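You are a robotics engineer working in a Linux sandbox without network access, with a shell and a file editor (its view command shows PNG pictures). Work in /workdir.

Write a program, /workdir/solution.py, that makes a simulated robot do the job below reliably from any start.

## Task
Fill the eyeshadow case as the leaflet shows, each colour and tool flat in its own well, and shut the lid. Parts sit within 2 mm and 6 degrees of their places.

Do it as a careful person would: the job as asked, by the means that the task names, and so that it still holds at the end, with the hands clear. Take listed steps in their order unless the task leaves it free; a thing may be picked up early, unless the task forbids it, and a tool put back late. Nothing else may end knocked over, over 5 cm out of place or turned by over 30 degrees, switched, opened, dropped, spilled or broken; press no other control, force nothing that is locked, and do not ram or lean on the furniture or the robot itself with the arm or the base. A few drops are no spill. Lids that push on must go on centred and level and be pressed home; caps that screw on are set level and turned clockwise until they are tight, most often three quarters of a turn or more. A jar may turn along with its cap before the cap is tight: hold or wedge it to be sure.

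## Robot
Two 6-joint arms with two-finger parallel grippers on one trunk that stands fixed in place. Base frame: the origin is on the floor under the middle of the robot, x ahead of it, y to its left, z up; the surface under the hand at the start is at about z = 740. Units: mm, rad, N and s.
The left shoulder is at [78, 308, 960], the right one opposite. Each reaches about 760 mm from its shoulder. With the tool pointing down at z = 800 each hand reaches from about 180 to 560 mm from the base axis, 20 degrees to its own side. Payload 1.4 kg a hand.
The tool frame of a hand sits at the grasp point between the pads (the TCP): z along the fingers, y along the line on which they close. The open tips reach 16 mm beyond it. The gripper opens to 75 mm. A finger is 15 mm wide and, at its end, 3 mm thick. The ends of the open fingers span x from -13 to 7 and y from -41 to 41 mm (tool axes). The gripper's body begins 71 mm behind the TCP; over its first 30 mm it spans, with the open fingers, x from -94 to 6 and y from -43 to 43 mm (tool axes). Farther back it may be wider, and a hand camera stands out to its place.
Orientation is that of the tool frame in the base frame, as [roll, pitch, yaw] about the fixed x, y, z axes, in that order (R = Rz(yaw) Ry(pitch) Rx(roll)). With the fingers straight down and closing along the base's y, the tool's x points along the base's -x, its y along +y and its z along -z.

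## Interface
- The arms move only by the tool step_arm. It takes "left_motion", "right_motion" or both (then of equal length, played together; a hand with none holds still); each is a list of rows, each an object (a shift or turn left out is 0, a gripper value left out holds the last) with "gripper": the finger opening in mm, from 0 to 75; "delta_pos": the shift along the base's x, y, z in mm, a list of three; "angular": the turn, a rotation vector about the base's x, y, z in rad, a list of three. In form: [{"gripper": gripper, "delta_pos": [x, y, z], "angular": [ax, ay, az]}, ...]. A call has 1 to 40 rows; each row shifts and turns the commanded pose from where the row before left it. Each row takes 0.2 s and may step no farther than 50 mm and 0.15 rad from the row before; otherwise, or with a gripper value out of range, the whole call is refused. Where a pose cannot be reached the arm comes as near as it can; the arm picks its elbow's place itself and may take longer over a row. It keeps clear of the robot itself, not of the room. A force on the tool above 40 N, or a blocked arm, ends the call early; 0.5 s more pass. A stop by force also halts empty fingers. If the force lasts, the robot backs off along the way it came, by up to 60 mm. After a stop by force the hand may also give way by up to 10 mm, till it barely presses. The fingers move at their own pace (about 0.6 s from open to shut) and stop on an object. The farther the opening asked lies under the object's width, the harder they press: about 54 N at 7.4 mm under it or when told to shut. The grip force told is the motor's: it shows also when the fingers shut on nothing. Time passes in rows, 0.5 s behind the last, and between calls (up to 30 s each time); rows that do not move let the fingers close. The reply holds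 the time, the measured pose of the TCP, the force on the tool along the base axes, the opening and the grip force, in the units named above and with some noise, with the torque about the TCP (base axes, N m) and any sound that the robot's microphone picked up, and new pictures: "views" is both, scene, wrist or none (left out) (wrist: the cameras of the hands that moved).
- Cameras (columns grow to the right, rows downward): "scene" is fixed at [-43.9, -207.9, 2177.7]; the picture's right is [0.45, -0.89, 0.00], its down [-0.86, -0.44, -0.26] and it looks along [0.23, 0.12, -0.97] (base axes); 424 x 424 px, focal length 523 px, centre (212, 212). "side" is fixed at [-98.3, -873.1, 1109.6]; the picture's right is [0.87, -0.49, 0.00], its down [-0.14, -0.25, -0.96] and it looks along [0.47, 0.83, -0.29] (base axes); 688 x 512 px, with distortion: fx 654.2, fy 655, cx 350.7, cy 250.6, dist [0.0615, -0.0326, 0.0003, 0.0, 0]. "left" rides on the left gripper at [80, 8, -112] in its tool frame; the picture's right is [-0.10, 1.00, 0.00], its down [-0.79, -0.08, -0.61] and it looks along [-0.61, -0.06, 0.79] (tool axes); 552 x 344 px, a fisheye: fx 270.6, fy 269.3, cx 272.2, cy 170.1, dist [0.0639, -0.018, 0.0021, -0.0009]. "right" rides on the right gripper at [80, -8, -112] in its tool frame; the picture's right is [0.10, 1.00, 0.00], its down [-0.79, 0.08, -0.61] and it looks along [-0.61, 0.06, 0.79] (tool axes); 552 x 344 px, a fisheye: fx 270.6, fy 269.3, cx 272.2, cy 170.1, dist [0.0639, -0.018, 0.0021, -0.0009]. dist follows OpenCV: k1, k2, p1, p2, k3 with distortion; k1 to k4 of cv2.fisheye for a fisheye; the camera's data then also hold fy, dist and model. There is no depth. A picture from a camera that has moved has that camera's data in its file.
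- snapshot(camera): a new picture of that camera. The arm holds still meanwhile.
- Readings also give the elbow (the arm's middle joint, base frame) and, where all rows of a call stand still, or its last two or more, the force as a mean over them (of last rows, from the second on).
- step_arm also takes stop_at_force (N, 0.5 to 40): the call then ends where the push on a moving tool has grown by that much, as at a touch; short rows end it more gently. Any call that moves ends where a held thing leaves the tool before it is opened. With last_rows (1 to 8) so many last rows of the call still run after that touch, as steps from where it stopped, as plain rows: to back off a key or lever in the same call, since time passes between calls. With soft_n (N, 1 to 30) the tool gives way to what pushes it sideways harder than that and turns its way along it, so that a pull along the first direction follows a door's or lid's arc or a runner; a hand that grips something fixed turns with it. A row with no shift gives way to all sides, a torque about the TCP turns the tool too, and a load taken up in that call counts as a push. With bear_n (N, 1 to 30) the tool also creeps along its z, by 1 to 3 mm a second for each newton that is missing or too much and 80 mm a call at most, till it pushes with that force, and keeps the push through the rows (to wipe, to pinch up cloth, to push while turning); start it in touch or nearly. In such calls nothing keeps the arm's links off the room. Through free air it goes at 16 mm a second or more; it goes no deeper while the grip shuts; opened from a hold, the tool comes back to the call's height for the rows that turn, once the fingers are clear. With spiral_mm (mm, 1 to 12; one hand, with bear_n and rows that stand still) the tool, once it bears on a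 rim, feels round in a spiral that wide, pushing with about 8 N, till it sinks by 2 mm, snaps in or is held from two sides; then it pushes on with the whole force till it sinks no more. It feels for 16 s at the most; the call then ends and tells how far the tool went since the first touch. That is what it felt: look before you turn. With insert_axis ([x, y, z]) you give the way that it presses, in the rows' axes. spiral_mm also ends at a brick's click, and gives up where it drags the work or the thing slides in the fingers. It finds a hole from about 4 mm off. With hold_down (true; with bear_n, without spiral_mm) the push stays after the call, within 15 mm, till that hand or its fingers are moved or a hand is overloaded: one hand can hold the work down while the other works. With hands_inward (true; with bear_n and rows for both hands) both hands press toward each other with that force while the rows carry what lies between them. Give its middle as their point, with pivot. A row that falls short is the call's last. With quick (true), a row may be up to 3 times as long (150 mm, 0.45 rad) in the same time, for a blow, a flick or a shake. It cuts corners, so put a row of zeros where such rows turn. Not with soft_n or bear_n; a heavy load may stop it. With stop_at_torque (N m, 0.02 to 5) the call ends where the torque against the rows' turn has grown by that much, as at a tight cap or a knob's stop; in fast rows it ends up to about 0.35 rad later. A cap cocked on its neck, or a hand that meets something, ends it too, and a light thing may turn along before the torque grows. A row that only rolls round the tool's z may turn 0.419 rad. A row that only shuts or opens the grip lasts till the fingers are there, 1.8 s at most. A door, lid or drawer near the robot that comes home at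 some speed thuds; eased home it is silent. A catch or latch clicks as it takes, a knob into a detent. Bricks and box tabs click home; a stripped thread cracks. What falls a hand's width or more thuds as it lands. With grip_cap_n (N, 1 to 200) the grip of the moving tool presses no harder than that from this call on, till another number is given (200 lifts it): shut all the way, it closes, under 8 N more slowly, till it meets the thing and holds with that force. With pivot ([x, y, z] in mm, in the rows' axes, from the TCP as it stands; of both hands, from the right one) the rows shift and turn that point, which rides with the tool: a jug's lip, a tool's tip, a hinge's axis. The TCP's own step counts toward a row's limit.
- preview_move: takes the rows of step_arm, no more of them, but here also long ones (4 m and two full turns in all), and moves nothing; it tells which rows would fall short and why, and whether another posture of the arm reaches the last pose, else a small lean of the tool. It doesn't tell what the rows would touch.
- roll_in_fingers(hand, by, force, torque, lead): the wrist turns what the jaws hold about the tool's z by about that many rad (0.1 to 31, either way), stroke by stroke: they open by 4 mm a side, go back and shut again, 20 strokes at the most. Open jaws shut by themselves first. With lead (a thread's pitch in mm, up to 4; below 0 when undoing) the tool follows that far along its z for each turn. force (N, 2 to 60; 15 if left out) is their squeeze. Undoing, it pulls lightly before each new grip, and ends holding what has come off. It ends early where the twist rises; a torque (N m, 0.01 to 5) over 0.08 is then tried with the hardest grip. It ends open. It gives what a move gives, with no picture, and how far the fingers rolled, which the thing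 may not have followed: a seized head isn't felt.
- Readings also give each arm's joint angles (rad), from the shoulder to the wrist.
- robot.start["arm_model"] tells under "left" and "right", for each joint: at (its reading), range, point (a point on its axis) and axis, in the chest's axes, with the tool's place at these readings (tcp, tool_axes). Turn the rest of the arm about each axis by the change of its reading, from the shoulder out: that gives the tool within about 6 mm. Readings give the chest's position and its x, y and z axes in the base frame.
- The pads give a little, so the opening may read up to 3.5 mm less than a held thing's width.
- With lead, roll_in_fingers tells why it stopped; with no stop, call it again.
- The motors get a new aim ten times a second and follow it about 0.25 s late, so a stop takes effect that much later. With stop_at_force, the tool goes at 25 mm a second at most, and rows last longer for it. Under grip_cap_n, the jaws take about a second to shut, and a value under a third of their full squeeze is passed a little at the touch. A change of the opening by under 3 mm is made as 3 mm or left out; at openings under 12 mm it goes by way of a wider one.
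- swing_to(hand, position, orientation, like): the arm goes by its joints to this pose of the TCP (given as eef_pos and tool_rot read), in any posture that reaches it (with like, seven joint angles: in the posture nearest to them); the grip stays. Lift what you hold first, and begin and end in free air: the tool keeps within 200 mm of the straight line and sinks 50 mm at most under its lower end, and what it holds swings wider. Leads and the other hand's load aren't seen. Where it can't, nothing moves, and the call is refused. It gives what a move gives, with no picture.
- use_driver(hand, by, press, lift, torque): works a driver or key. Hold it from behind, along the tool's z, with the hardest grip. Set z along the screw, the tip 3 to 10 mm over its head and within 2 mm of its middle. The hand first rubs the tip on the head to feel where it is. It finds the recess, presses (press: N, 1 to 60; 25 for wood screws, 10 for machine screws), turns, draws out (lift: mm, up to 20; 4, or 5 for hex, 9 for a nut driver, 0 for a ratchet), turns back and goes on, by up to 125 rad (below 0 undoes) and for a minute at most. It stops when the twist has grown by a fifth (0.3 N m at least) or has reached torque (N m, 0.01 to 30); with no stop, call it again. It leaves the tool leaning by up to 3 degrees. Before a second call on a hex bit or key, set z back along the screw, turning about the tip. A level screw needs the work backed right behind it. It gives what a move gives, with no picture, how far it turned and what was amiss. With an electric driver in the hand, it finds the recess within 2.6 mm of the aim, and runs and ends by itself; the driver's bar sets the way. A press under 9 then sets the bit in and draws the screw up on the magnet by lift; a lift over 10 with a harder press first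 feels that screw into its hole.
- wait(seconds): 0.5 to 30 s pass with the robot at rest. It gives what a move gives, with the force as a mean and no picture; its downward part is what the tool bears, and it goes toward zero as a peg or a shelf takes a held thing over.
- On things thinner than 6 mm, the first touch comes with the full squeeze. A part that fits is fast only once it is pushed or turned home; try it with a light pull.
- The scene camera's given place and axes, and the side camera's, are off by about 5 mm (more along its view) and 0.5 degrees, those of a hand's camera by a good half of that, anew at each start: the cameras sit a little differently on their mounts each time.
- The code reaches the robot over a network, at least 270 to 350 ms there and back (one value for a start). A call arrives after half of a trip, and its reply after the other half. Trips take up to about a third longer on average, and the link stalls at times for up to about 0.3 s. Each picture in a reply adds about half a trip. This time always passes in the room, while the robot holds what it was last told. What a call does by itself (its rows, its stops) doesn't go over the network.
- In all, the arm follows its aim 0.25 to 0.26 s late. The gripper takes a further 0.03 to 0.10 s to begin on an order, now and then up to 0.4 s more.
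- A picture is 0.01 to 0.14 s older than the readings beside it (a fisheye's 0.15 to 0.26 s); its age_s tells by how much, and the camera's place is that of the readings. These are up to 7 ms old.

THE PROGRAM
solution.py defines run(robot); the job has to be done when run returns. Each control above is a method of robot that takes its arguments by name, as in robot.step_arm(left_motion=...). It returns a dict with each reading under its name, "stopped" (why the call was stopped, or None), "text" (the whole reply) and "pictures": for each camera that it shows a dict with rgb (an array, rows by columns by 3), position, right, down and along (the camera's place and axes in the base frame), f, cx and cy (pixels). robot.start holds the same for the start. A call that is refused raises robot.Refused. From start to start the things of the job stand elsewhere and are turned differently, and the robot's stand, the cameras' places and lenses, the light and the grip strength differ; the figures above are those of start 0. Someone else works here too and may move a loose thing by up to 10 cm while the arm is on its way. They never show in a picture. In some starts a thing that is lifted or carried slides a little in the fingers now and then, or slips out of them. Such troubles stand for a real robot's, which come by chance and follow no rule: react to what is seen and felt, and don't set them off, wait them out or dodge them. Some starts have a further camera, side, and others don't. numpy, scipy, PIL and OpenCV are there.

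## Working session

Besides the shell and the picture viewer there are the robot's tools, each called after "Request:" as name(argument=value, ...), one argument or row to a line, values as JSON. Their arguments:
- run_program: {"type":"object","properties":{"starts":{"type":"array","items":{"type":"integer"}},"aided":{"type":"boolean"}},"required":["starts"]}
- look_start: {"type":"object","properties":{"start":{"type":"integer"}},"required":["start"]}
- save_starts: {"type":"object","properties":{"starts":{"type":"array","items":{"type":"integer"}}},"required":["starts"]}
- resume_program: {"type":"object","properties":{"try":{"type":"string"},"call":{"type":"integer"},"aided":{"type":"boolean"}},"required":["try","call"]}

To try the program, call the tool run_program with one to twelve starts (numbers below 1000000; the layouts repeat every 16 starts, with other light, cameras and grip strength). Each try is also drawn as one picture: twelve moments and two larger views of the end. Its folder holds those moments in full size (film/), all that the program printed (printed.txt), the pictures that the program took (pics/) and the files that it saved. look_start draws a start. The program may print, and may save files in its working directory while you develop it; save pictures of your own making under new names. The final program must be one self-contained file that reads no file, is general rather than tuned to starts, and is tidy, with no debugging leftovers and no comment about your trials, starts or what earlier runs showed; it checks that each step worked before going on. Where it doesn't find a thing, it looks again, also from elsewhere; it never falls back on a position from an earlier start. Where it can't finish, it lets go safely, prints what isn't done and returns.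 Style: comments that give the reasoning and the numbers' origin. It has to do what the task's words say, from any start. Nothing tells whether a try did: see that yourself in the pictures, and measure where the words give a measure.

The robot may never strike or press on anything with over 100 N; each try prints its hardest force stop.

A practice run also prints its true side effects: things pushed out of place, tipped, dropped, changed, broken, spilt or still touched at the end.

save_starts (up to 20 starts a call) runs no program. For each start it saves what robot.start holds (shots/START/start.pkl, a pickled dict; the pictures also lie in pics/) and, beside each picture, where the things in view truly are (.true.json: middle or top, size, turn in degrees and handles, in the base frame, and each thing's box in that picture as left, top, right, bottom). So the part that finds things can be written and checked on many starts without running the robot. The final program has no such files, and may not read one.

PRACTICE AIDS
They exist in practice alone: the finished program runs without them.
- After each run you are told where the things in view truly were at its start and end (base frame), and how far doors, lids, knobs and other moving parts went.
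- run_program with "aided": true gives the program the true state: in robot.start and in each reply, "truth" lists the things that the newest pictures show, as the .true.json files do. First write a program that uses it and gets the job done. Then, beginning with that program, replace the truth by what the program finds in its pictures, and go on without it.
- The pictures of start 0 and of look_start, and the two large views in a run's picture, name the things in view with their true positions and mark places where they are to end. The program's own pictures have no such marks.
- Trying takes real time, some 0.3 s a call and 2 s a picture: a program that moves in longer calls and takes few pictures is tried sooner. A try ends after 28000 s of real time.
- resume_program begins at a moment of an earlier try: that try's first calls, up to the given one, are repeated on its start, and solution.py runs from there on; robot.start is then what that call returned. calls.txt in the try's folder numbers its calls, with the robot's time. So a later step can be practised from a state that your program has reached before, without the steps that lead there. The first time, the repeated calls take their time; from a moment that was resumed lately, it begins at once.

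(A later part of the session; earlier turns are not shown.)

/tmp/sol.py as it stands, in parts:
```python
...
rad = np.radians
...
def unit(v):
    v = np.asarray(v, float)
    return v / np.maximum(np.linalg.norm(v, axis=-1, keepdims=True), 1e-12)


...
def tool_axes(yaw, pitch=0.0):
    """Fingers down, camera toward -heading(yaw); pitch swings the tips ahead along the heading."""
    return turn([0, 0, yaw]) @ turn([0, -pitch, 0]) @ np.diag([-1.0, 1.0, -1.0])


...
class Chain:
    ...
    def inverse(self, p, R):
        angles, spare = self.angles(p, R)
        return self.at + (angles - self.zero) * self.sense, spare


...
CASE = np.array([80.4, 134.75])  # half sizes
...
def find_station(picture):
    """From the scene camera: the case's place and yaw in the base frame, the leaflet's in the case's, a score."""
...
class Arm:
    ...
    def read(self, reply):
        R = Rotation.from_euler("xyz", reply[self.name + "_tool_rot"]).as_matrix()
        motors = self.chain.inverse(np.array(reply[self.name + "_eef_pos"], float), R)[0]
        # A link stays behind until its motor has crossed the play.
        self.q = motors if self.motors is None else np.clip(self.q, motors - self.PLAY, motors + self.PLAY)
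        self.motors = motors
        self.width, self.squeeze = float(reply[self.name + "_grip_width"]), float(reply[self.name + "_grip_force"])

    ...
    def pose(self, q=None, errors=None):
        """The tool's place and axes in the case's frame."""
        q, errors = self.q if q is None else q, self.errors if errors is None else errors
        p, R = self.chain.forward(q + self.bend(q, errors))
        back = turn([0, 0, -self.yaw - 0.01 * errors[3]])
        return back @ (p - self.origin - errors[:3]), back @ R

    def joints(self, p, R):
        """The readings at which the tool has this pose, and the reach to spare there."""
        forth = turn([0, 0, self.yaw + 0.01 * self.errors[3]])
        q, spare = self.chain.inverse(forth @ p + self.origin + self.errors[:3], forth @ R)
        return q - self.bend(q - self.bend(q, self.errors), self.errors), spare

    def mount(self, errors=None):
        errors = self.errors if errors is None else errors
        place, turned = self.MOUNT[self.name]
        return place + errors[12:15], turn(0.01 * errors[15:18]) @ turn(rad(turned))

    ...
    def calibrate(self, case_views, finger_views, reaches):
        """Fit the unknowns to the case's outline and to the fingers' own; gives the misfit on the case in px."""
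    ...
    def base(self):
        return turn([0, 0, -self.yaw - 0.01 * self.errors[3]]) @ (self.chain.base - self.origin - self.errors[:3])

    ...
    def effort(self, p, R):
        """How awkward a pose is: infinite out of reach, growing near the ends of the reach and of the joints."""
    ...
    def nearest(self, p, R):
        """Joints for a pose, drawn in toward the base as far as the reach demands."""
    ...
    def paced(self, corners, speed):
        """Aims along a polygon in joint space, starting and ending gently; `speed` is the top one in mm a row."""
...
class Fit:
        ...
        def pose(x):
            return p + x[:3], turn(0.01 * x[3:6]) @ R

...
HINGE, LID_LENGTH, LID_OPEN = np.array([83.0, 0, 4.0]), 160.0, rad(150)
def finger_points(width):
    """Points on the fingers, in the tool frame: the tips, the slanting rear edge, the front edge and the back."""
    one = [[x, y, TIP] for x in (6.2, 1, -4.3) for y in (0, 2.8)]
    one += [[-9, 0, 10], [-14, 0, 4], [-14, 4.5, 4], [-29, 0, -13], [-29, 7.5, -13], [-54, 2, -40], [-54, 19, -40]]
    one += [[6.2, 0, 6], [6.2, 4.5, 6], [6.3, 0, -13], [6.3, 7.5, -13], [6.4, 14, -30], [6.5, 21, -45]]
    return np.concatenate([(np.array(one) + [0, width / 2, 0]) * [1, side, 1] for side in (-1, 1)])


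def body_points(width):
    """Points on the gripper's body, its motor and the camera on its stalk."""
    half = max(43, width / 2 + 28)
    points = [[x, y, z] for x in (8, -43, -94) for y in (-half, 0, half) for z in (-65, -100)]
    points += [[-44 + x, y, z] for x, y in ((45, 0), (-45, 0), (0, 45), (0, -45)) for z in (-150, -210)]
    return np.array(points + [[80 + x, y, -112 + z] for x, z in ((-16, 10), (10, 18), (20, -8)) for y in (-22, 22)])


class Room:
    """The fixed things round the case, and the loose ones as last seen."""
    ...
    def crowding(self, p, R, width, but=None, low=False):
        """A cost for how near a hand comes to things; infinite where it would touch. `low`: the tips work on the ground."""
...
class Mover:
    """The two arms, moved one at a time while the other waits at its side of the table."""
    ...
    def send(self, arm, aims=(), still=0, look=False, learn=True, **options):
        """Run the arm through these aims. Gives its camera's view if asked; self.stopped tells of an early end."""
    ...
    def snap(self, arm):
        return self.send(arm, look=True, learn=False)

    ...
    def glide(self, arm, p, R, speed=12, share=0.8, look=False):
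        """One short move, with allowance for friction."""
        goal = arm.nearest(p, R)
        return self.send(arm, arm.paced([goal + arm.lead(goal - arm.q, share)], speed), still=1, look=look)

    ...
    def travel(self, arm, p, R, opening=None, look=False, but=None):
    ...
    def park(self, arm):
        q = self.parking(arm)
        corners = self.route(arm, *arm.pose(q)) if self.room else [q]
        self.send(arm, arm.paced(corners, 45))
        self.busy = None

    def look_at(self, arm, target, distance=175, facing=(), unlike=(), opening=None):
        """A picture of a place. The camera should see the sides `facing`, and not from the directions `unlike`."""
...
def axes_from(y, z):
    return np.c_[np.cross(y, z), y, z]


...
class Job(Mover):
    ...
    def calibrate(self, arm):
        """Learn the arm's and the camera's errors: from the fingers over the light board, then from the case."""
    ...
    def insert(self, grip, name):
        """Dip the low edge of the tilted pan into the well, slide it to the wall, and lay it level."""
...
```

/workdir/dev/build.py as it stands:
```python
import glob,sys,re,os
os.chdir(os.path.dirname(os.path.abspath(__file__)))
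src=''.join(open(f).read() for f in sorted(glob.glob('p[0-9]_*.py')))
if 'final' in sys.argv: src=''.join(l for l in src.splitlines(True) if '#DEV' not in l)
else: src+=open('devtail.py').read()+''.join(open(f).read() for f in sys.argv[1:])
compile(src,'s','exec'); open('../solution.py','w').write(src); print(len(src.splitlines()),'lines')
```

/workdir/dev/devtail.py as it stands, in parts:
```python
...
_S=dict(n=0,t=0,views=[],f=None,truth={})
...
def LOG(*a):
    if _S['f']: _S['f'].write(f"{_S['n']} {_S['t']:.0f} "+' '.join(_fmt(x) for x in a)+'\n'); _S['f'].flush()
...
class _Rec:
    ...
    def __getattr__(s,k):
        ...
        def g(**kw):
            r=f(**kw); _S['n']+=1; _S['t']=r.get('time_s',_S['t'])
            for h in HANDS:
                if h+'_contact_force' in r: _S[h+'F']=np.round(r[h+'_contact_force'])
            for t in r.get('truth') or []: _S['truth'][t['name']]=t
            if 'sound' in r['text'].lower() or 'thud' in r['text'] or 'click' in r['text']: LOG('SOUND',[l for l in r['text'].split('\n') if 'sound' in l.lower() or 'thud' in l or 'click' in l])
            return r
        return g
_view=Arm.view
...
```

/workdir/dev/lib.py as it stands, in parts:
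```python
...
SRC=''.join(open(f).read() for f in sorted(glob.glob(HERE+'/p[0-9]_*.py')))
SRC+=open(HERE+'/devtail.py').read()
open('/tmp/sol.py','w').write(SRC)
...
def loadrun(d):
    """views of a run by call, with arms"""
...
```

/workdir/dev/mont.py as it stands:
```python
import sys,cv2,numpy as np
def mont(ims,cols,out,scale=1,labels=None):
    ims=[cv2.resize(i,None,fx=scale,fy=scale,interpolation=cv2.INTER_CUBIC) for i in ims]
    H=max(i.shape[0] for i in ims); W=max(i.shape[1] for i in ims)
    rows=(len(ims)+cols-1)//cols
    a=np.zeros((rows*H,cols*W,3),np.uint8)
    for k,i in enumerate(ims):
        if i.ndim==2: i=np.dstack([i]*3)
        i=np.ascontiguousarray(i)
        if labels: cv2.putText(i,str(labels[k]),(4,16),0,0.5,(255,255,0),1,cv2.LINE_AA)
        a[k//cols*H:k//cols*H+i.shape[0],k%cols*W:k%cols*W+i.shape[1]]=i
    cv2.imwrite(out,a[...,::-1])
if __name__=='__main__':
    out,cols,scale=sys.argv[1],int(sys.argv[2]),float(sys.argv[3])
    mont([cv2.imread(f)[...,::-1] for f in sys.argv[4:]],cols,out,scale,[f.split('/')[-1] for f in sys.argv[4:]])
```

View /workdir/v/a.png

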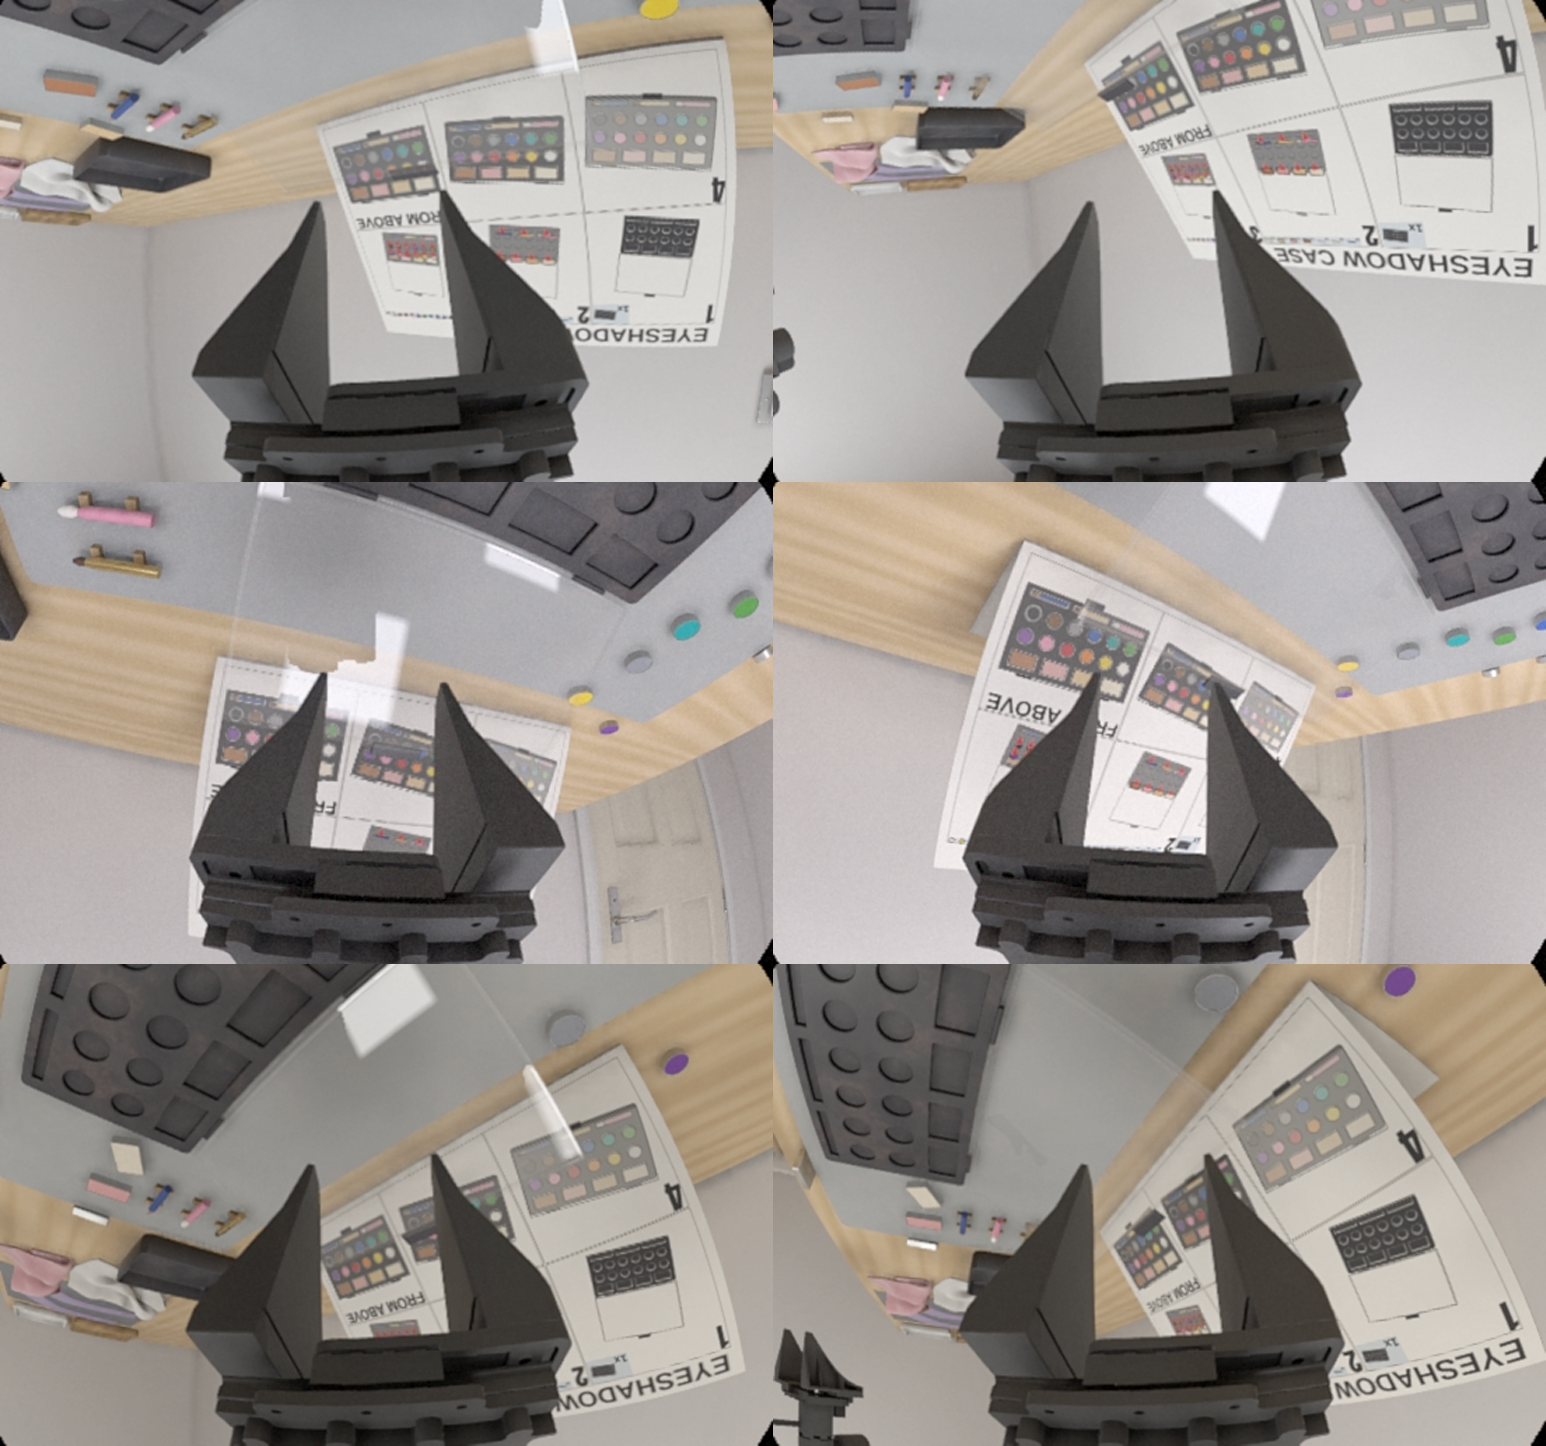

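```bash
cd /workdir/dev && cat >> devtail.py <<'E'
def which(robot):
    "layout number, dev only"
    import sys; sys.path.insert(0,'/workdir')
    best=(1e9,-1)
    for s in range(16):
        st=_pk.load(open(f'/workdir/shots/{s}/start.pkl','rb'))
        best=min(best,(np.abs(np.array(st['left_eef_pos'])-robot.start['left_eef_pos']).sum()+np.abs(np.array(st['right_eef_pos'])-robot.start['right_eef_pos']).sum(),s))
    return best[1]
def station_only(j,hands,survey=False):
    for arm in j.arms: j.park(arm)
    p,yaw,leaflet,score=find_station(j.robot.snapshot(camera="scene")["pictures"]["scene"])
    for arm in j.arms: arm.origin,arm.yaw=p,yaw
    j.room=Room(leaflet,[arm.base() for arm in j.arms])
    for k in hands: j.calibrate(j.arms[k])
E
python3 - <<'E'
import re
s=open('devtail.py').read()
s=s.replace("""            if 'sound' in r['text'].lower() or 'thud' in r['text'] or 'click' in r['text']: LOG('SOUND',[l for l in r['text'].split('\\n') if 'sound' in l.lower() or 'thud' in l or 'click' in l])
""","""            odd=[l for l in r['text'].split('\\n') if l.strip() and not l.startswith(('left_','right_','chest','time_s','left joints allow','right joints allow','stops so far','truth'))]
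            if odd and k!='snapshot': LOG('TEXT',[l[:260] for l in odd])
""")
open('devtail.py','w').write(s)
E
cat > e_mix.py <<'E'

def e_servo(robot):
    m=Mover(robot); arm=m.arms[1]; rng=np.random.default_rng(which(robot)); out=[]
    q=arm.chain.inverse(np.array([rng.uniform(330,480),-150,800.]),tool_axes(0.3))[0]
    m.send(arm,arm.paced([q],40),still=3)
    js=[3,4,5]; q0=arm.motors.copy()
    for k in range(100):
        var=k%5; goal=q0+rng.uniform(-.006,.006,6); F=np.array([0,0,0,.008,.006,.006])
        def A(d):
            a=arm.aim.copy(); a[js]=(goal+d*np.ones(6))[js]; return a
        if var==0: aims=[A(-F-.02),A(-F-.02),A(F),A(F)]
        if var==1: aims=[A(-F-.02),A(-.013),A(F*.5-.006),A(F),A(F)]
        if var==2: aims=[A(.035),A(-.028),A(.022),A(-.016),A(.011),A(-.006),A(0)]
        if var==3: aims=[A(-F-.02),A(F)]
        if var==4: aims=[A(F+.02),A(F+.02),A(-F),A(-F)]
        q1=arm.motors.copy()
        m.send(arm,aims,learn=False); out.append((var,goal,q1,arm.motors.copy()))
    # finger jolt
    jol=[]
    for k in range(12):
        g=q0+rng.uniform(-.02,.02,6); m.send(arm,arm.paced([g],10),still=1); q1=arm.motors.copy()
        if k%2: m.send(arm,[arm.motors],learn=False)
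        q2=arm.motors.copy(); lag=arm.aim-q2; arm.opening=[21,33][k//2%2] if arm.opening not in (21,33) else 54-arm.opening; m.send(arm,still=2,learn=False); jol.append((k%2,q1,q2,arm.motors.copy(),lag))
    _pk.dump((out,jol),open('steps.pkl','wb'))
def e_tools(robot):
    j=Job(robot); station_only(j,[1]); arm=j.arms[1]
    for x in (80,128,176):
        T=np.array([x,-235,5.])
        for yaw,pitch in ((0,0),(1.5,0),(0.6,0.2)):
            for pt in (pitch,pitch+.3,pitch+.6):
                R=tool_axes(yaw,pt); p=T-R@unit([-.42,0,1])*175-R@arm.mount()[0]
                if arm.effort(p,R)<5 and j.room.crowding(p,R,75)<3:
                    j.travel(arm,p,R,75,look=True); break
    j.park(arm)
def lid_pose(arm,phi,rho,a,b,lagroll):
    e=np.array([-np.cos(phi),0,np.sin(phi)]); n=np.array([np.sin(phi),0,np.cos(phi)])
    z=unit([a,-arm.side,-b]); ph=np.pi/2+(phi-np.pi/2)*lagroll
    m=np.array([np.sin(ph),0,np.cos(ph)]); y=unit(m-(m@z)*z)
    R=axes_from(y,z)
    if R[2,0]<0 and lagroll<5: R=axes_from(-y,z) if axes_from(unit(np.array([1.,0,0])-z[0]*z),z)[2,0]<0 else R
    elif axes_from(unit(np.array([1.,0,0])-z[0]*z),z)[2,0]<0: R=axes_from(-y,z)
    return HINGE+rho*e+[0,arm.side*(CASE[1]-4),0],R
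def e_lid(robot):
    j=Job(robot); station_only(j,[0]); arm,eye=j.arms
    # the right camera watches from the side
    R=tool_axes(1.0,0.55); q=eye.nearest(np.array([0,-230,110.]),R); j.send(eye,eye.paced([q],40))
    j.room.lid_open=False
    rho=110
    P=[lid_pose(arm,rad(f),rho,.5,.45,.7) for f in range(150,-1,-10)]
    LOG([round(arm.effort(*p),1) for p in P])
    p,R=P[0]
    j.room.lid_open=True
    j.travel(arm,p-R[:,2]*45,R,60,look=True)
    j.glide(arm,p,R,look=True)
    for k in range(3,14,2):
        qs=[arm.nearest(*x) for x in P[max(k-3,1):k+1][-3 if k==3 else -2:]]
        j.send(arm,arm.paced(qs,15),still=1,look=True); LOG(150-10*k,arm.pose()[0]-P[k][0],_S['leftF'])
        j.snap(eye)
    p,R=arm.pose()
    j.glide(arm,p-R[:,2]*45,R,speed=5,look=True); j.snap(eye)
    j.room.lid_open=False
    j.look_at(arm,np.array([-70,60,5.]),170)
    j.look_at(arm,np.array([-20,130,5.]),170)
def experiment(robot):
    s=which(robot); LOG('layout',s)
    (e_servo if s in (0,3,4) else e_tools if s in (1,9,6) else e_lid)(robot)
E
python3 build.py e_mix.py; cat > t_tmp.py <<'E'
from lib import *
exec(open('e_mix.py').read())
r,get,calls=loadrun('008_start5'); arm,_=get(calls[0])
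for f in range(150,-1,-15):
    p,R=lid_pose(arm,rad(f),110,.5,.45,.7); print(f,p,R[:,0],round(arm.effort(p,R),1),arm.joints(p,R), (p+body_points(60)@R.T)[:,2].min())
print(arm.chain.range.T)
E
python3 t_tmp.py
```

```text
1532 lines
150 [178.26 130.75  59.  ] [0.67 0.   0.74] inf (array([ 0.17,  1.22,  1.27, -0.31,  0.71, -2.97]), np.float64(66.64706548365683)) -18.79118510133376
135 [160.78 130.75  81.78] [ 0.52 -0.12  0.85] inf (array([ 0.17,  1.13,  1.38, -0.32,  0.71,  3.08]), np.float64(80.52898336799046)) 4.4630793702275895
120 [138.   130.75  99.26] [ 0.35 -0.23  0.91] inf (array([ 0.16,  1.04,  1.49, -0.35,  0.7 ,  2.87]), np.float64(97.76926673031187)) 27.086666180795575
105 [111.47 130.75 110.25] [ 0.17 -0.33  0.93] inf (array([ 0.16,  0.96,  1.62, -0.39,  0.7 ,  2.66]), np.float64(117.642557329113)) 47.0234565128569
90 [ 83.   130.75 114.  ] [-0.   -0.41  0.91] inf (array([ 0.16,  0.89,  1.75, -0.45,  0.7 ,  2.47]), np.float64(139.05908528328132)) 42.674886646751304
75 [ 54.53 130.75 110.25] [-0.16 -0.47  0.87] inf (array([ 0.16,  0.85,  1.86, -0.52,  0.7 ,  2.3 ]), np.float64(160.4811162522434)) 33.91272832231542
60 [ 28.   130.75  99.26] [-0.31 -0.51  0.8 ] inf (array([ 0.17,  0.83,  1.97, -0.61,  0.7 ,  2.13]), np.float64(179.94000171374802)) 21.09603987398218
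45 [  5.22 130.75  81.78] [-0.44 -0.54  0.72] 6.4 (array([ 0.17,  0.84,  2.04, -0.7 ,  0.71,  1.98]), np.float64(195.1924129277694)) 4.523237151821775
30 [-12.26 130.75  59.  ] [-0.56 -0.56  0.62] 4.9 (array([ 0.17,  0.88,  2.09, -0.79,  0.71,  1.83]), np.float64(204.07416929337427)) -14.935825370348645
15 [-23.25 130.75  32.47] [-0.66 -0.56  0.51] 4.3 (array([ 0.18,  0.95,  2.09, -0.86,  0.71,  1.68]), np.float64(205.04029511343657)) -35.89787499143536
0 [-27.   130.75   4.  ] [-0.75 -0.54  0.38] 4.3 (array([ 0.18,  1.04,  2.05, -0.92,  0.71,  1.52]), np.float64(197.67572374799437)) -56.58040988532435
[[-2.58 -1.54  0.03 -1.54  0.03 -2.06]
 [ 3.02  2.06  3.05  1.54  3.11  2.06]]
```

```bash
cd /workdir/dev && python3 - <<'E'
s=open('e_mix.py').read()
a=s.index("    if R[2,0]<0 and lagroll"); b=s.index("    return HINGE+rho")
s=s[:a]+"    if axes_from(unit(np.array([1.,0,0])-z[0]*z),z)[2,0]>0: R=axes_from(-y,z)\n"+s[b:]
open('e_mix.py','w').write(s)
E
cat > t_tmp.py <<'E'
from lib import *
exec(open('e_mix.py').read())
r,get,calls=loadrun('008_start5'); arm,_=get(calls[0])
for a,b,l in ((.5,.45,.7),(.4,.6,1),(.3,.7,1.0)):
  for f in range(150,-1,-30):
    p,R=lid_pose(arm,rad(f),110,a,b,l); print(f,p,R[:,0],round(arm.effort(p,R),1),arm.joints(p,R)[0], (p+body_points(50)@R.T)[:,2].min().round())
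E
python3 t_tmp.py
```

```text
150 [178.26 130.75  59.  ] [-0.67 -0.   -0.74] 4.8 [0.16 1.35 0.7  0.14 0.7  0.15] 15.0
120 [138.   130.75  99.26] [-0.35  0.23 -0.91] 3.9 [ 0.19  0.98  1.25 -0.06  0.73 -0.25] 48.0
90 [ 83.   130.75 114.  ] [ 0.    0.41 -0.91] 4.0 [ 0.24  0.71  1.7  -0.27  0.76 -0.61] 63.0
60 [ 28.   130.75  99.26] [ 0.31  0.51 -0.8 ] 4.0 [ 0.29  0.58  2.06 -0.52  0.81 -0.92] 52.0
30 [-12.26 130.75  59.  ] [ 0.56  0.56 -0.62] 4.1 [ 0.34  0.63  2.3  -0.83  0.85 -1.2 ] 23.0
0 [-27.   130.75   4.  ] [ 0.75  0.54 -0.38] 4.3 [ 0.36  0.88  2.34 -1.13  0.87 -1.49] -20.0
150 [178.26 130.75  59.  ] [-0.87 -0.05 -0.5 ] inf [0.15 1.53 0.24 0.64 0.7  0.27] 44.0
120 [138.   130.75  99.26] [-0.48  0.3  -0.82] 3.2 [ 0.2   1.09  0.93  0.37  0.73 -0.31] 64.0
90 [ 83.   130.75 114.  ] [ 0.    0.51 -0.86] 3.2 [ 0.25  0.75  1.51  0.09  0.77 -0.79] 79.0
60 [ 28.   130.75  99.26] [ 0.41  0.58 -0.7 ] 3.3 [ 0.3   0.57  1.94 -0.19  0.8  -1.19] 70.0
30 [-12.26 130.75  59.  ] [ 0.73  0.54 -0.42] 3.5 [ 0.33  0.59  2.22 -0.52  0.83 -1.59] 47.0
0 [-27.   130.75   4.  ] [0.93 0.37 0.  ] inf [ 0.34  0.83  2.3  -0.84  0.83 -2.09] -11.0
150 [178.26 130.75  59.  ] [-0.86  0.09 -0.5 ] inf [0.16 1.5  0.24 0.83 0.71 0.07] 52.0
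120 [138.   130.75  99.26] [-0.45  0.42 -0.79] 5.0 [ 0.2   1.28  0.49  0.78  0.73 -0.48] 75.0
90 [ 83.   130.75 114.  ] [ 0.    0.57 -0.82] 2.8 [ 0.25  0.81  1.32  0.37  0.76 -0.92] 90.0
60 [ 28.   130.75  99.26] [ 0.4   0.6  -0.69] 2.9 [ 0.29  0.59  1.8   0.08  0.79 -1.29] 79.0
30 [-12.26 130.75  59.  ] [ 0.74  0.52 -0.43] 3.1 [ 0.33  0.57  2.12 -0.25  0.81 -1.7 ] 54.0
0 [-27.   130.75   4.  ] [0.96 0.29 0.  ] inf [ 0.32  0.78  2.23 -0.56  0.81 -2.25] -4.0
```

```bash
cd /workdir/dev && sed -i 's/P=\[lid_pose(arm,rad(f),rho,.5,.45,.7) for f in range(150,-1,-10)\]/P=[lid_pose(arm,rad(f),rho,.35+.2*f\/150,.95-.55*f\/150,.75) for f in range(150,-1,-10)]/; s/j.travel(arm,p-R\[:,2\]\*45,R,60,look=True)/j.travel(arm,p-R[:,2]*45,R,50,look=True)/' e_mix.py && cat > t_tmp.py <<'E'
from lib import *
exec(open('e_mix.py').read())
r,get,calls=loadrun('008_start5'); arm,_=get(calls[0])
for f in range(150,-1,-15):
    p,R=lid_pose(arm,rad(f),110,.35+.2*f/150,.95-.55*f/150,.75); print(f,p,R[:,0],round(arm.effort(p,R),1),arm.joints(p,R)[0], (p+body_points(50)@R.T)[:,2].min().round(),(p+finger_points(50)@R.T)[:,2].min().round())
E
python3 t_tmp.py; python3 build.py e_mix.py
```

```text
150 [178.26 130.75  59.  ] [-0.7  -0.11 -0.7 ] 4.4 [ 0.15  1.31  0.83 -0.04  0.71  0.32] 13.0 32.0
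135 [160.78 130.75  81.78] [-0.55  0.08 -0.83] 3.9 [0.17 1.14 1.02 0.   0.73 0.01] 33.0 59.0
120 [138.   130.75  99.26] [-0.37  0.27 -0.89] 3.6 [ 0.2   0.98  1.21  0.02  0.76 -0.28] 54.0 82.0
105 [111.47 130.75 110.25] [-0.18  0.42 -0.89] 3.4 [ 0.23  0.84  1.4   0.03  0.79 -0.54] 72.0 97.0
90 [ 83.   130.75 114.  ] [ 0.    0.53 -0.85] 3.2 [ 0.26  0.72  1.57  0.02  0.82 -0.76] 79.0 95.0
75 [ 54.53 130.75 110.25] [ 0.16  0.6  -0.78] 3.0 [ 0.29  0.63  1.73 -0.01  0.85 -0.95] 82.0 88.0
60 [ 28.   130.75  99.26] [ 0.29  0.64 -0.71] 2.9 [ 0.32  0.56  1.87 -0.05  0.88 -1.12] 78.0 74.0
45 [  5.22 130.75  81.78] [ 0.42  0.66 -0.62] 2.7 [ 0.34  0.53  1.99 -0.11  0.91 -1.27] 70.0 54.0
30 [-12.26 130.75  59.  ] [ 0.53  0.66 -0.53] 2.6 [ 0.37  0.55  2.08 -0.18  0.93 -1.43] 56.0 30.0
15 [-23.25 130.75  32.47] [ 0.65  0.63 -0.43] 2.5 [ 0.38  0.6   2.13 -0.25  0.95 -1.59] 37.0 2.0
0 [-27.   130.75   4.  ] [ 0.76  0.57 -0.32] 2.7 [ 0.39  0.68  2.15 -0.31  0.96 -1.79] 9.0 -27.0
1531 lines
```

```bash
cd /workdir/dev && sed -i 's/j.glide(arm,p-R\[:,2\]\*45,R,speed=5,look=True)/j.glide(arm,p+[0,45,-3],R,speed=4,look=True)/' e_mix.py && python3 build.py e_mix.py
```

```text
1531 lines
```

Request:
run_program(
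  starts=[0,3,4,1,9,6,5,7],
  aided=true,
)

```text
start 0: the program ran to its end; ended at 222 s after 131 calls; force stops 0; side effects: none; picture: runs/009_start0/film.png
truly, at the start (base frame, mm): white eyeshadow pan middle [409.0, 74.0, 756.0], turned -85.0 degrees; yellow eyeshadow pan middle [584.0, 82.0, 756.0], turned 83.0 degrees; orange eyeshadow pan middle [306.0, 136.0, 756.0], turned -116.0 degrees; red eyeshadow pan middle [473.0, 132.0, 756.0], turned -11.0 degrees; pink eyeshadow pan middle [459.0, 210.0, 756.0], turned -121.0 degrees; purple eyeshadow pan middle [583.0, 199.0, 756.0], turned 98.0 degrees; green eyeshadow pan middle [473.0, 74.0, 756.0], turned 26.0 degrees; teal eyeshadow pan middle [361.0, 93.0, 756.0], turned 172.0 degrees; blue eyeshadow pan middle [288.0, 212.0, 756.0], turned 119.0 degrees; grey eyeshadow pan middle [548.0, 154.0, 756.0], turned 86.0 degrees; brown eyeshadow pan middle [271.0, 28.0, 751.0], turned 13.0 degrees; black eyeshadow pan middle [409.0, 170.0, 756.0], turned -106.0 degrees; deep pearl pan middle [290.0, -457.0, 754.0], turned 44.0 degrees; deep champagne pan middle [358.0, -453.0, 755.0], turned 158.0 degrees; deep rose pan middle [351.0, -350.0, 756.0], turned 84.0 degrees; deep bronze pan middle [447.0, -443.0, 756.0], turned -169.0 degrees
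truly, at the end (base frame, mm): white eyeshadow pan middle [409.0, 74.0, 756.0], turned -85.0 degrees; yellow eyeshadow pan middle [584.0, 82.0, 756.0], turned 83.0 degrees; orange eyeshadow pan middle [306.0, 136.0, 756.0], turned -116.0 degrees; red eyeshadow pan middle [473.0, 132.0, 756.0], turned -11.0 degrees; pink eyeshadow pan middle [459.0, 210.0, 756.0], turned -121.0 degrees; purple eyeshadow pan middle [583.0, 199.0, 756.0], turned 98.0 degrees; green eyeshadow pan middle [473.0, 74.0, 756.0], turned 26.0 degrees; teal eyeshadow pan middle [361.0, 93.0, 756.0], turned 172.0 degrees; blue eyeshadow pan middle [288.0, 212.0, 756.0], turned 119.0 degrees; grey eyeshadow pan middle [548.0, 154.0, 756.0], turned 86.0 degrees; brown eyeshadow pan middle [271.0, 28.0, 751.0], turned 13.0 degrees; black eyeshadow pan middle [409.0, 170.0, 756.0], turned -106.0 degrees; deep pearl pan middle [290.0, -457.0, 754.0], turned 44.0 degrees; deep champagne pan middle [358.0, -453.0, 755.0], turned 158.0 degrees; deep rose pan middle [351.0, -350.0, 756.0], turned 84.0 degrees; deep bronze pan middle [447.0, -443.0, 756.0], turned -169.0 degrees

start 3: the program ran to its end; ended at 223 s after 131 calls; force stops 0; side effects: none; picture: runs/009_start3/film.png
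truly, at the start (base frame, mm): white eyeshadow pan middle [225.0, 60.0, 753.0], turned 155.0 degrees; yellow eyeshadow pan middle [622.0, 207.0, 745.0], turned -6.0 degrees; orange eyeshadow pan middle [239.0, 178.0, 756.0], turned -39.0 degrees; red eyeshadow pan middle [444.0, 171.0, 756.0], turned -94.0 degrees; pink eyeshadow pan middle [338.0, 183.0, 756.0], turned 20.0 degrees; purple eyeshadow pan middle [484.0, 247.0, 756.0], turned -126.0 degrees; green eyeshadow pan middle [429.0, 236.0, 756.0], turned 46.0 degrees; teal eyeshadow pan middle [421.0, 104.0, 756.0], turned -91.0 degrees; blue eyeshadow pan middle [378.0, 290.0, 753.0], turned 4.0 degrees; grey eyeshadow pan middle [557.0, 249.0, 756.0], turned 128.0 degrees; brown eyeshadow pan middle [303.0, 261.0, 756.0], turned -176.0 degrees; black eyeshadow pan middle [225.0, 288.0, 751.0], turned 6.0 degrees; deep pearl pan middle [255.0, -371.0, 756.0], turned -165.0 degrees; deep champagne pan middle [349.0, -395.0, 756.0], turned 80.0 degrees; deep rose pan middle [238.0, -243.0, 756.0], turned -131.0 degrees; deep bronze pan middle [220.0, -98.0, 753.0], turned -129.0 degrees
truly, at the end (base frame, mm): white eyeshadow pan middle [225.0, 60.0, 753.0], turned 155.0 degrees; yellow eyeshadow pan middle [622.0, 207.0, 745.0], turned -6.0 degrees; orange eyeshadow pan middle [239.0, 178.0, 756.0], turned -39.0 degrees; red eyeshadow pan middle [444.0, 171.0, 756.0], turned -94.0 degrees; pink eyeshadow pan middle [338.0, 183.0, 756.0], turned 20.0 degrees; purple eyeshadow pan middle [484.0, 247.0, 756.0], turned -126.0 degrees; green eyeshadow pan middle [429.0, 236.0, 756.0], turned 46.0 degrees; teal eyeshadow pan middle [421.0, 104.0, 756.0], turned -91.0 degrees; blue eyeshadow pan middle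 [378.0, 290.0, 753.0], turned 4.0 degrees; grey eyeshadow pan middle [557.0, 249.0, 756.0], turned 128.0 degrees; brown eyeshadow pan middle [303.0, 261.0, 756.0], turned -176.0 degrees; black eyeshadow pan middle [225.0, 288.0, 751.0], turned 6.0 degrees; deep pearl pan middle [255.0, -371.0, 756.0], turned -165.0 degrees; deep champagne pan middle [349.0, -395.0, 756.0], turned 80.0 degrees; deep rose pan middle [238.0, -243.0, 756.0], turned -131.0 degrees; deep bronze pan middle [220.0, -98.0, 753.0], turned -129.0 degrees

start 4: the program ran to its end; ended at 229 s after 131 calls; force stops 0; side effects: none; picture: runs/009_start4/film.png
truly, at the start (base frame, mm): white eyeshadow pan middle [240.0, 226.0, 756.0], turned -120.0 degrees; yellow eyeshadow pan middle [543.0, 291.0, 756.0], turned -30.0 degrees; orange eyeshadow pan middle [309.0, 252.0, 756.0], turned -35.0 degrees; red eyeshadow pan middle [373.0, 315.0, 756.0], turned -110.0 degrees; pink eyeshadow pan middle [225.0, 152.0, 753.0], turned -86.0 degrees; purple eyeshadow pan middle [463.0, 238.0, 756.0], turned -54.0 degrees; green eyeshadow pan middle [225.0, 308.0, 753.0], turned 50.0 degrees; teal eyeshadow pan middle [325.0, 328.0, 756.0], turned 115.0 degrees; blue eyeshadow pan middle [372.0, 268.0, 756.0], turned -117.0 degrees; grey eyeshadow pan middle [598.0, 264.0, 745.0], turned -164.0 degrees; brown eyeshadow pan middle [352.0, 167.0, 756.0], turned 14.0 degrees; black eyeshadow pan middle [367.0, 215.0, 756.0], turned 46.0 degrees; deep pearl pan middle [236.0, -343.0, 756.0], turned 69.0 degrees; deep champagne pan middle [287.0, -334.0, 756.0], turned -96.0 degrees; deep rose pan middle [403.0, -358.0, 753.0], turned 12.0 degrees; deep bronze pan middle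 [385.0, -207.0, 756.0], turned -96.0 degrees
truly, at the end (base frame, mm): white eyeshadow pan middle [240.0, 226.0, 756.0], turned -120.0 degrees; yellow eyeshadow pan middle [543.0, 291.0, 756.0], turned -30.0 degrees; orange eyeshadow pan middle [309.0, 252.0, 756.0], turned -35.0 degrees; red eyeshadow pan middle [373.0, 315.0, 756.0], turned -110.0 degrees; pink eyeshadow pan middle [225.0, 152.0, 753.0], turned -85.0 degrees; purple eyeshadow pan middle [463.0, 238.0, 756.0], turned -54.0 degrees; green eyeshadow pan middle [225.0, 308.0, 753.0], turned 49.0 degrees; teal eyeshadow pan middle [325.0, 328.0, 756.0], turned 115.0 degrees; blue eyeshadow pan middle [372.0, 268.0, 756.0], turned -117.0 degrees; grey eyeshadow pan middle [598.0, 264.0, 745.0], turned -164.0 degrees; brown eyeshadow pan middle [352.0, 167.0, 756.0], turned 14.0 degrees; black eyeshadow pan middle [367.0, 215.0, 756.0], turned 46.0 degrees; deep pearl pan middle [236.0, -343.0, 756.0], turned 69.0 degrees; deep champagne pan middle [287.0, -334.0, 756.0], turned -96.0 degrees; deep rose pan middle [403.0, -359.0, 753.0], turned 12.0 degrees; deep bronze pan middle [385.0, -207.0, 756.0], turned -96.0 degrees

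start 1: the program ran to its end; ended at 103 s after 26 calls; force stops 0; side effects: none; picture: runs/009_start1/film.png
truly, at the start (base frame, mm): white eyeshadow pan middle [409.0, 74.0, 756.0], turned -85.0 degrees; yellow eyeshadow pan middle [537.0, 190.0, 756.0], turned 63.0 degrees; orange eyeshadow pan middle [412.0, 239.0, 751.0], turned -77.0 degrees; red eyeshadow pan middle [473.0, 132.0, 756.0], turned -11.0 degrees; pink eyeshadow pan middle [585.0, 236.0, 752.0], turned -179.0 degrees; purple eyeshadow pan middle [700.0, 130.0, 745.0], turned 60.0 degrees; green eyeshadow pan middle [473.0, 74.0, 756.0], turned 26.0 degrees; teal eyeshadow pan middle [293.0, 79.0, 756.0], turned 80.0 degrees; blue eyeshadow pan middle [338.0, 240.0, 751.0], turned 105.0 degrees; grey eyeshadow pan middle [589.0, 52.0, 756.0], turned -122.0 degrees; brown eyeshadow pan middle [363.0, 194.0, 756.0], turned -105.0 degrees; black eyeshadow pan middle [290.0, 128.0, 756.0], turned 22.0 degrees; deep pearl pan middle [424.0, -288.0, 756.0], turned -67.0 degrees; deep champagne pan middle [415.0, -457.0, 752.0], turned -177.0 degrees; deep rose pan middle [421.0, -364.0, 756.0], turned -177.0 degrees; deep bronze pan middle [269.0, -287.0, 754.0], turned 91.0 degrees
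truly, at the end (base frame, mm): white eyeshadow pan middle [409.0, 74.0, 756.0], turned -85.0 degrees; yellow eyeshadow pan middle [537.0, 190.0, 756.0], turned 63.0 degrees; orange eyeshadow pan middle [412.0, 239.0, 751.0], turned -77.0 degrees; red eyeshadow pan middle [473.0, 132.0, 756.0], turned -11.0 degrees; pink eyeshadow pan middle [585.0, 236.0, 752.0], turned -179.0 degrees; purple eyeshadow pan middle [700.0, 130.0, 745.0], turned 60.0 degrees; green eyeshadow pan middle [473.0, 74.0, 756.0], turned 26.0 degrees; teal eyeshadow pan middle [293.0, 79.0, 756.0], turned 80.0 degrees; blue eyeshadow pan middle [338.0, 240.0, 751.0], turned 105.0 degrees; grey eyeshadow pan middle [589.0, 52.0, 756.0], turned -122.0 degrees; brown eyeshadow pan middle [363.0, 194.0, 756.0], turned -105.0 degrees; black eyeshadow pan middle [290.0, 128.0, 756.0], turned 22.0 degrees; deep pearl pan middle [424.0, -288.0, 756.0], turned -67.0 degrees; deep champagne pan middle [415.0, -457.0, 752.0], turned -177.0 degrees; deep rose pan middle [421.0, -364.0, 756.0], turned -177.0 degrees; deep bronze pan middle [269.0, -287.0, 754.0], turned 91.0 degrees
solution.py:712: RuntimeWarning: invalid value encountered in log
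  shade = np.log(colour.sum() / known.sum(1))

start 9: the program ran to its end; ended at 104 s after 26 calls; force stops 0; side effects: none; picture: runs/009_start9/film.png
truly, at the start (base frame, mm): white eyeshadow pan middle [409.0, 74.0, 756.0], turned -85.0 degrees; yellow eyeshadow pan middle [683.0, 174.0, 745.0], turned -12.0 degrees; orange eyeshadow pan middle [504.0, 228.0, 756.0], turned -158.0 degrees; red eyeshadow pan middle [292.0, 167.0, 756.0], turned 142.0 degrees; pink eyeshadow pan middle [412.0, 224.0, 756.0], turned -162.0 degrees; purple eyeshadow pan middle [621.0, 212.0, 750.0], turned 72.0 degrees; green eyeshadow pan middle [473.0, 74.0, 756.0], turned 26.0 degrees; teal eyeshadow pan middle [344.0, 225.0, 756.0], turned -75.0 degrees; blue eyeshadow pan middle [464.0, 126.0, 756.0], turned -70.0 degrees; grey eyeshadow pan middle [592.0, 139.0, 756.0], turned 92.0 degrees; brown eyeshadow pan middle [269.0, 49.0, 751.0], turned 132.0 degrees; black eyeshadow pan middle [333.0, 66.0, 756.0], turned -110.0 degrees; deep pearl pan middle [277.0, -319.0, 755.0], turned -5.0 degrees; deep champagne pan middle [394.0, -461.0, 753.0], turned 119.0 degrees; deep rose pan middle [342.0, -379.0, 756.0], turned -74.0 degrees; deep bronze pan middle [275.0, -452.0, 754.0], turned 41.0 degrees
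truly, at the end (base frame, mm): white eyeshadow pan middle [409.0, 74.0, 756.0], turned -85.0 degrees; yellow eyeshadow pan middle [683.0, 174.0, 745.0], turned -12.0 degrees; orange eyeshadow pan middle [504.0, 228.0, 756.0], turned -158.0 degrees; red eyeshadow pan middle [292.0, 167.0, 756.0], turned 142.0 degrees; pink eyeshadow pan middle [412.0, 224.0, 756.0], turned -162.0 degrees; purple eyeshadow pan middle [621.0, 212.0, 750.0], turned 72.0 degrees; green eyeshadow pan middle [473.0, 74.0, 756.0], turned 26.0 degrees; teal eyeshadow pan middle [344.0, 225.0, 756.0], turned -75.0 degrees; blue eyeshadow pan middle [464.0, 126.0, 756.0], turned -70.0 degrees; grey eyeshadow pan middle [592.0, 139.0, 756.0], turned 92.0 degrees; brown eyeshadow pan middle [269.0, 49.0, 751.0], turned 132.0 degrees; black eyeshadow pan middle [333.0, 66.0, 756.0], turned -110.0 degrees; deep pearl pan middle [277.0, -319.0, 755.0], turned -5.0 degrees; deep champagne pan middle [394.0, -461.0, 753.0], turned 119.0 degrees; deep rose pan middle [342.0, -379.0, 756.0], turned -74.0 degrees; deep bronze pan middle [275.0, -452.0, 754.0], turned 41.0 degrees
solution.py:712: RuntimeWarning: invalid value encountered in log
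  shade = np.log(colour.sum() / known.sum(1))

start 6: the program ran to its end; ended at 0 s after 1 calls; force stops 0; side effects: none; picture: runs/009_start6/film.png
truly, at the start (base frame, mm): white eyeshadow pan middle [434.0, 152.0, 756.0], turned 26.0 degrees; yellow eyeshadow pan middle [487.0, 240.0, 756.0], turned 63.0 degrees; orange eyeshadow pan middle [294.0, 249.0, 756.0], turned 148.0 degrees; red eyeshadow pan middle [258.0, 195.0, 756.0], turned 75.0 degrees; pink eyeshadow pan middle [558.0, 276.0, 756.0], turned -137.0 degrees; purple eyeshadow pan middle [552.0, 210.0, 756.0], turned 115.0 degrees; green eyeshadow pan middle [503.0, 289.0, 751.0], turned 51.0 degrees; teal eyeshadow pan middle [222.0, 103.0, 751.0], turned -112.0 degrees; blue eyeshadow pan middle [314.0, 142.0, 756.0], turned -155.0 degrees; grey eyeshadow pan middle [527.0, 116.0, 756.0], turned 27.0 degrees; brown eyeshadow pan middle [360.0, 176.0, 756.0], turned 173.0 degrees; black eyeshadow pan middle [249.0, 278.0, 756.0], turned 89.0 degrees; deep pearl pan middle [350.0, -364.0, 756.0], turned -44.0 degrees; deep champagne pan middle [246.0, -409.0, 752.0], turned -171.0 degrees; deep rose pan middle [246.0, -255.0, 756.0], turned -161.0 degrees; deep bronze pan middle [275.0, -334.0, 756.0], turned 19.0 degrees
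truly, at the end (base frame, mm): white eyeshadow pan middle [434.0, 152.0, 756.0], turned 26.0 degrees; yellow eyeshadow pan middle [487.0, 240.0, 756.0], turned 63.0 degrees; orange eyeshadow pan middle [294.0, 249.0, 756.0], turned 148.0 degrees; red eyeshadow pan middle [258.0, 195.0, 756.0], turned 75.0 degrees; pink eyeshadow pan middle [558.0, 276.0, 756.0], turned -137.0 degrees; purple eyeshadow pan middle [552.0, 210.0, 756.0], turned 115.0 degrees; green eyeshadow pan middle [503.0, 289.0, 751.0], turned 51.0 degrees; teal eyeshadow pan middle [222.0, 103.0, 751.0], turned -112.0 degrees; blue eyeshadow pan middle [314.0, 142.0, 756.0], turned -155.0 degrees; grey eyeshadow pan middle [527.0, 116.0, 756.0], turned 27.0 degrees; brown eyeshadow pan middle [360.0, 176.0, 756.0], turned 173.0 degrees; black eyeshadow pan middle [249.0, 278.0, 756.0], turned 89.0 degrees; deep pearl pan middle [350.0, -364.0, 756.0], turned -44.0 degrees; deep champagne pan middle [246.0, -409.0, 752.0], turned -171.0 degrees; deep rose pan middle [246.0, -255.0, 756.0], turned -161.0 degrees; deep bronze pan middle [275.0, -334.0, 756.0], turned 19.0 degrees
 reply = self.robot.step_arm(**{arm.name + "_motion": arm.rows(part)}, **options,
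                                **({"views": "wrist"} if look and not aims else {}))
  File "solution.py", line 1430, in g
    r=f(**kw); _S['n']+=1; _S['t']=r.get('time_s',_S['t'])
    return self._answer()
           ~~~~~~~~~~~~^^
Refused: 75.1 is not a number from 0 to 75

start 5: the program ran to its end; ended at 122 s after 35 calls; force stops 0; side effects: none; picture: runs/009_start5/film.png
truly, at the start (base frame, mm): white eyeshadow pan middle [571.0, 154.0, 756.0], turned -174.0 degrees; yellow eyeshadow pan middle [655.0, 252.0, 756.0], turned 148.0 degrees; orange eyeshadow pan middle [601.0, 286.0, 752.0], turned -72.0 degrees; red eyeshadow pan middle [531.0, 206.0, 756.0], turned 126.0 degrees; pink eyeshadow pan middle [524.0, 257.0, 756.0], turned -170.0 degrees; purple eyeshadow pan middle [639.0, 165.0, 756.0], turned 141.0 degrees; green eyeshadow pan middle [558.0, 107.0, 756.0], turned 72.0 degrees; teal eyeshadow pan middle [425.0, 244.0, 756.0], turned 3.0 degrees; blue eyeshadow pan middle [370.0, 151.0, 751.0], turned -4.0 degrees; grey eyeshadow pan middle [601.0, 229.0, 756.0], turned -30.0 degrees; brown eyeshadow pan middle [458.0, 196.0, 756.0], turned 146.0 degrees; black eyeshadow pan middle [375.0, 241.0, 753.0], turned -95.0 degrees; deep pearl pan middle [406.0, -356.0, 756.0], turned -61.0 degrees; deep champagne pan middle [524.0, -378.0, 756.0], turned -123.0 degrees; deep rose pan middle [411.0, -298.0, 756.0], turned 0.0 degrees; deep bronze pan middle [372.0, -99.0, 753.0], turned -62.0 degrees
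truly, at the end (base frame, mm): white eyeshadow pan middle [571.0, 154.0, 756.0], turned -174.0 degrees; yellow eyeshadow pan middle [655.0, 252.0, 756.0], turned 148.0 degrees; orange eyeshadow pan middle [601.0, 286.0, 752.0], turned -72.0 degrees; red eyeshadow pan middle [531.0, 206.0, 756.0], turned 126.0 degrees; pink eyeshadow pan middle [524.0, 257.0, 756.0], turned -170.0 degrees; purple eyeshadow pan middle [639.0, 165.0, 756.0], turned 141.0 degrees; green eyeshadow pan middle [558.0, 107.0, 756.0], turned 72.0 degrees; teal eyeshadow pan middle [425.0, 244.0, 756.0], turned 3.0 degrees; blue eyeshadow pan middle [370.0, 151.0, 751.0], turned -4.0 degrees; grey eyeshadow pan middle [601.0, 229.0, 756.0], turned -30.0 degrees; brown eyeshadow pan middle [458.0, 196.0, 756.0], turned 146.0 degrees; black eyeshadow pan middle [375.0, 241.0, 753.0], turned -95.0 degrees; deep pearl pan middle [406.0, -356.0, 756.0], turned -61.0 degrees; deep champagne pan middle [524.0, -378.0, 756.0], turned -123.0 degrees; deep rose pan middle [411.0, -298.0, 756.0], turned 0.0 degrees; deep bronze pan middle [372.0, -99.0, 753.0], turned -62.0 degrees

start 7: the program ran to its end; ended at 0 s after 1 calls; force stops 0; side effects: none; picture: runs/009_start7/film.png
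truly, at the start (base frame, mm): white eyeshadow pan middle [296.0, 100.0, 756.0], turned -65.0 degrees; yellow eyeshadow pan middle [525.0, 125.0, 756.0], turned -137.0 degrees; orange eyeshadow pan middle [272.0, 52.0, 751.0], turned -68.0 degrees; red eyeshadow pan middle [398.0, 77.0, 756.0], turned 138.0 degrees; pink eyeshadow pan middle [274.0, -2.0, 752.0], turned 105.0 degrees; purple eyeshadow pan middle [537.0, 200.0, 756.0], turned -144.0 degrees; green eyeshadow pan middle [473.0, 74.0, 756.0], turned 26.0 degrees; teal eyeshadow pan middle [275.0, 162.0, 753.0], turned 127.0 degrees; blue eyeshadow pan middle [473.0, 190.0, 756.0], turned -48.0 degrees; grey eyeshadow pan middle [593.0, 119.0, 756.0], turned 29.0 degrees; brown eyeshadow pan middle [294.0, 237.0, 752.0], turned 153.0 degrees; black eyeshadow pan middle [370.0, 225.0, 756.0], turned -150.0 degrees; deep pearl pan middle [340.0, -340.0, 756.0], turned -80.0 degrees; deep champagne pan middle [322.0, -416.0, 756.0], turned -105.0 degrees; deep rose pan middle [274.0, -97.0, 754.0], turned 104.0 degrees; deep bronze pan middle [401.0, -290.0, 756.0], turned -56.0 degrees
truly, at the end (base frame, mm): white eyeshadow pan middle [296.0, 100.0, 756.0], turned -65.0 degrees; yellow eyeshadow pan middle [525.0, 125.0, 756.0], turned -137.0 degrees; orange eyeshadow pan middle [272.0, 52.0, 751.0], turned -68.0 degrees; red eyeshadow pan middle [398.0, 77.0, 756.0], turned 138.0 degrees; pink eyeshadow pan middle [274.0, -2.0, 752.0], turned 105.0 degrees; purple eyeshadow pan middle [537.0, 200.0, 756.0], turned -144.0 degrees; green eyeshadow pan middle [473.0, 74.0, 756.0], turned 26.0 degrees; teal eyeshadow pan middle [275.0, 162.0, 753.0], turned 127.0 degrees; blue eyeshadow pan middle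 [473.0, 190.0, 756.0], turned -48.0 degrees; grey eyeshadow pan middle [593.0, 119.0, 756.0], turned 29.0 degrees; brown eyeshadow pan middle [294.0, 237.0, 752.0], turned 153.0 degrees; black eyeshadow pan middle [370.0, 225.0, 756.0], turned -150.0 degrees; deep pearl pan middle [340.0, -340.0, 756.0], turned -80.0 degrees; deep champagne pan middle [322.0, -416.0, 756.0], turned -105.0 degrees; deep rose pan middle [274.0, -97.0, 754.0], turned 104.0 degrees; deep bronze pan middle [401.0, -290.0, 756.0], turned -56.0 degrees
 reply = self.robot.step_arm(**{arm.name + "_motion": arm.rows(part)}, **options,
                                **({"views": "wrist"} if look and not aims else {}))
  File "solution.py", line 1430, in g
    r=f(**kw); _S['n']+=1; _S['t']=r.get('time_s',_S['t'])
    return self._answer()
           ~~~~~~~~~~~~^^
Refused: 75.1 is not a number from 0 to 75
```

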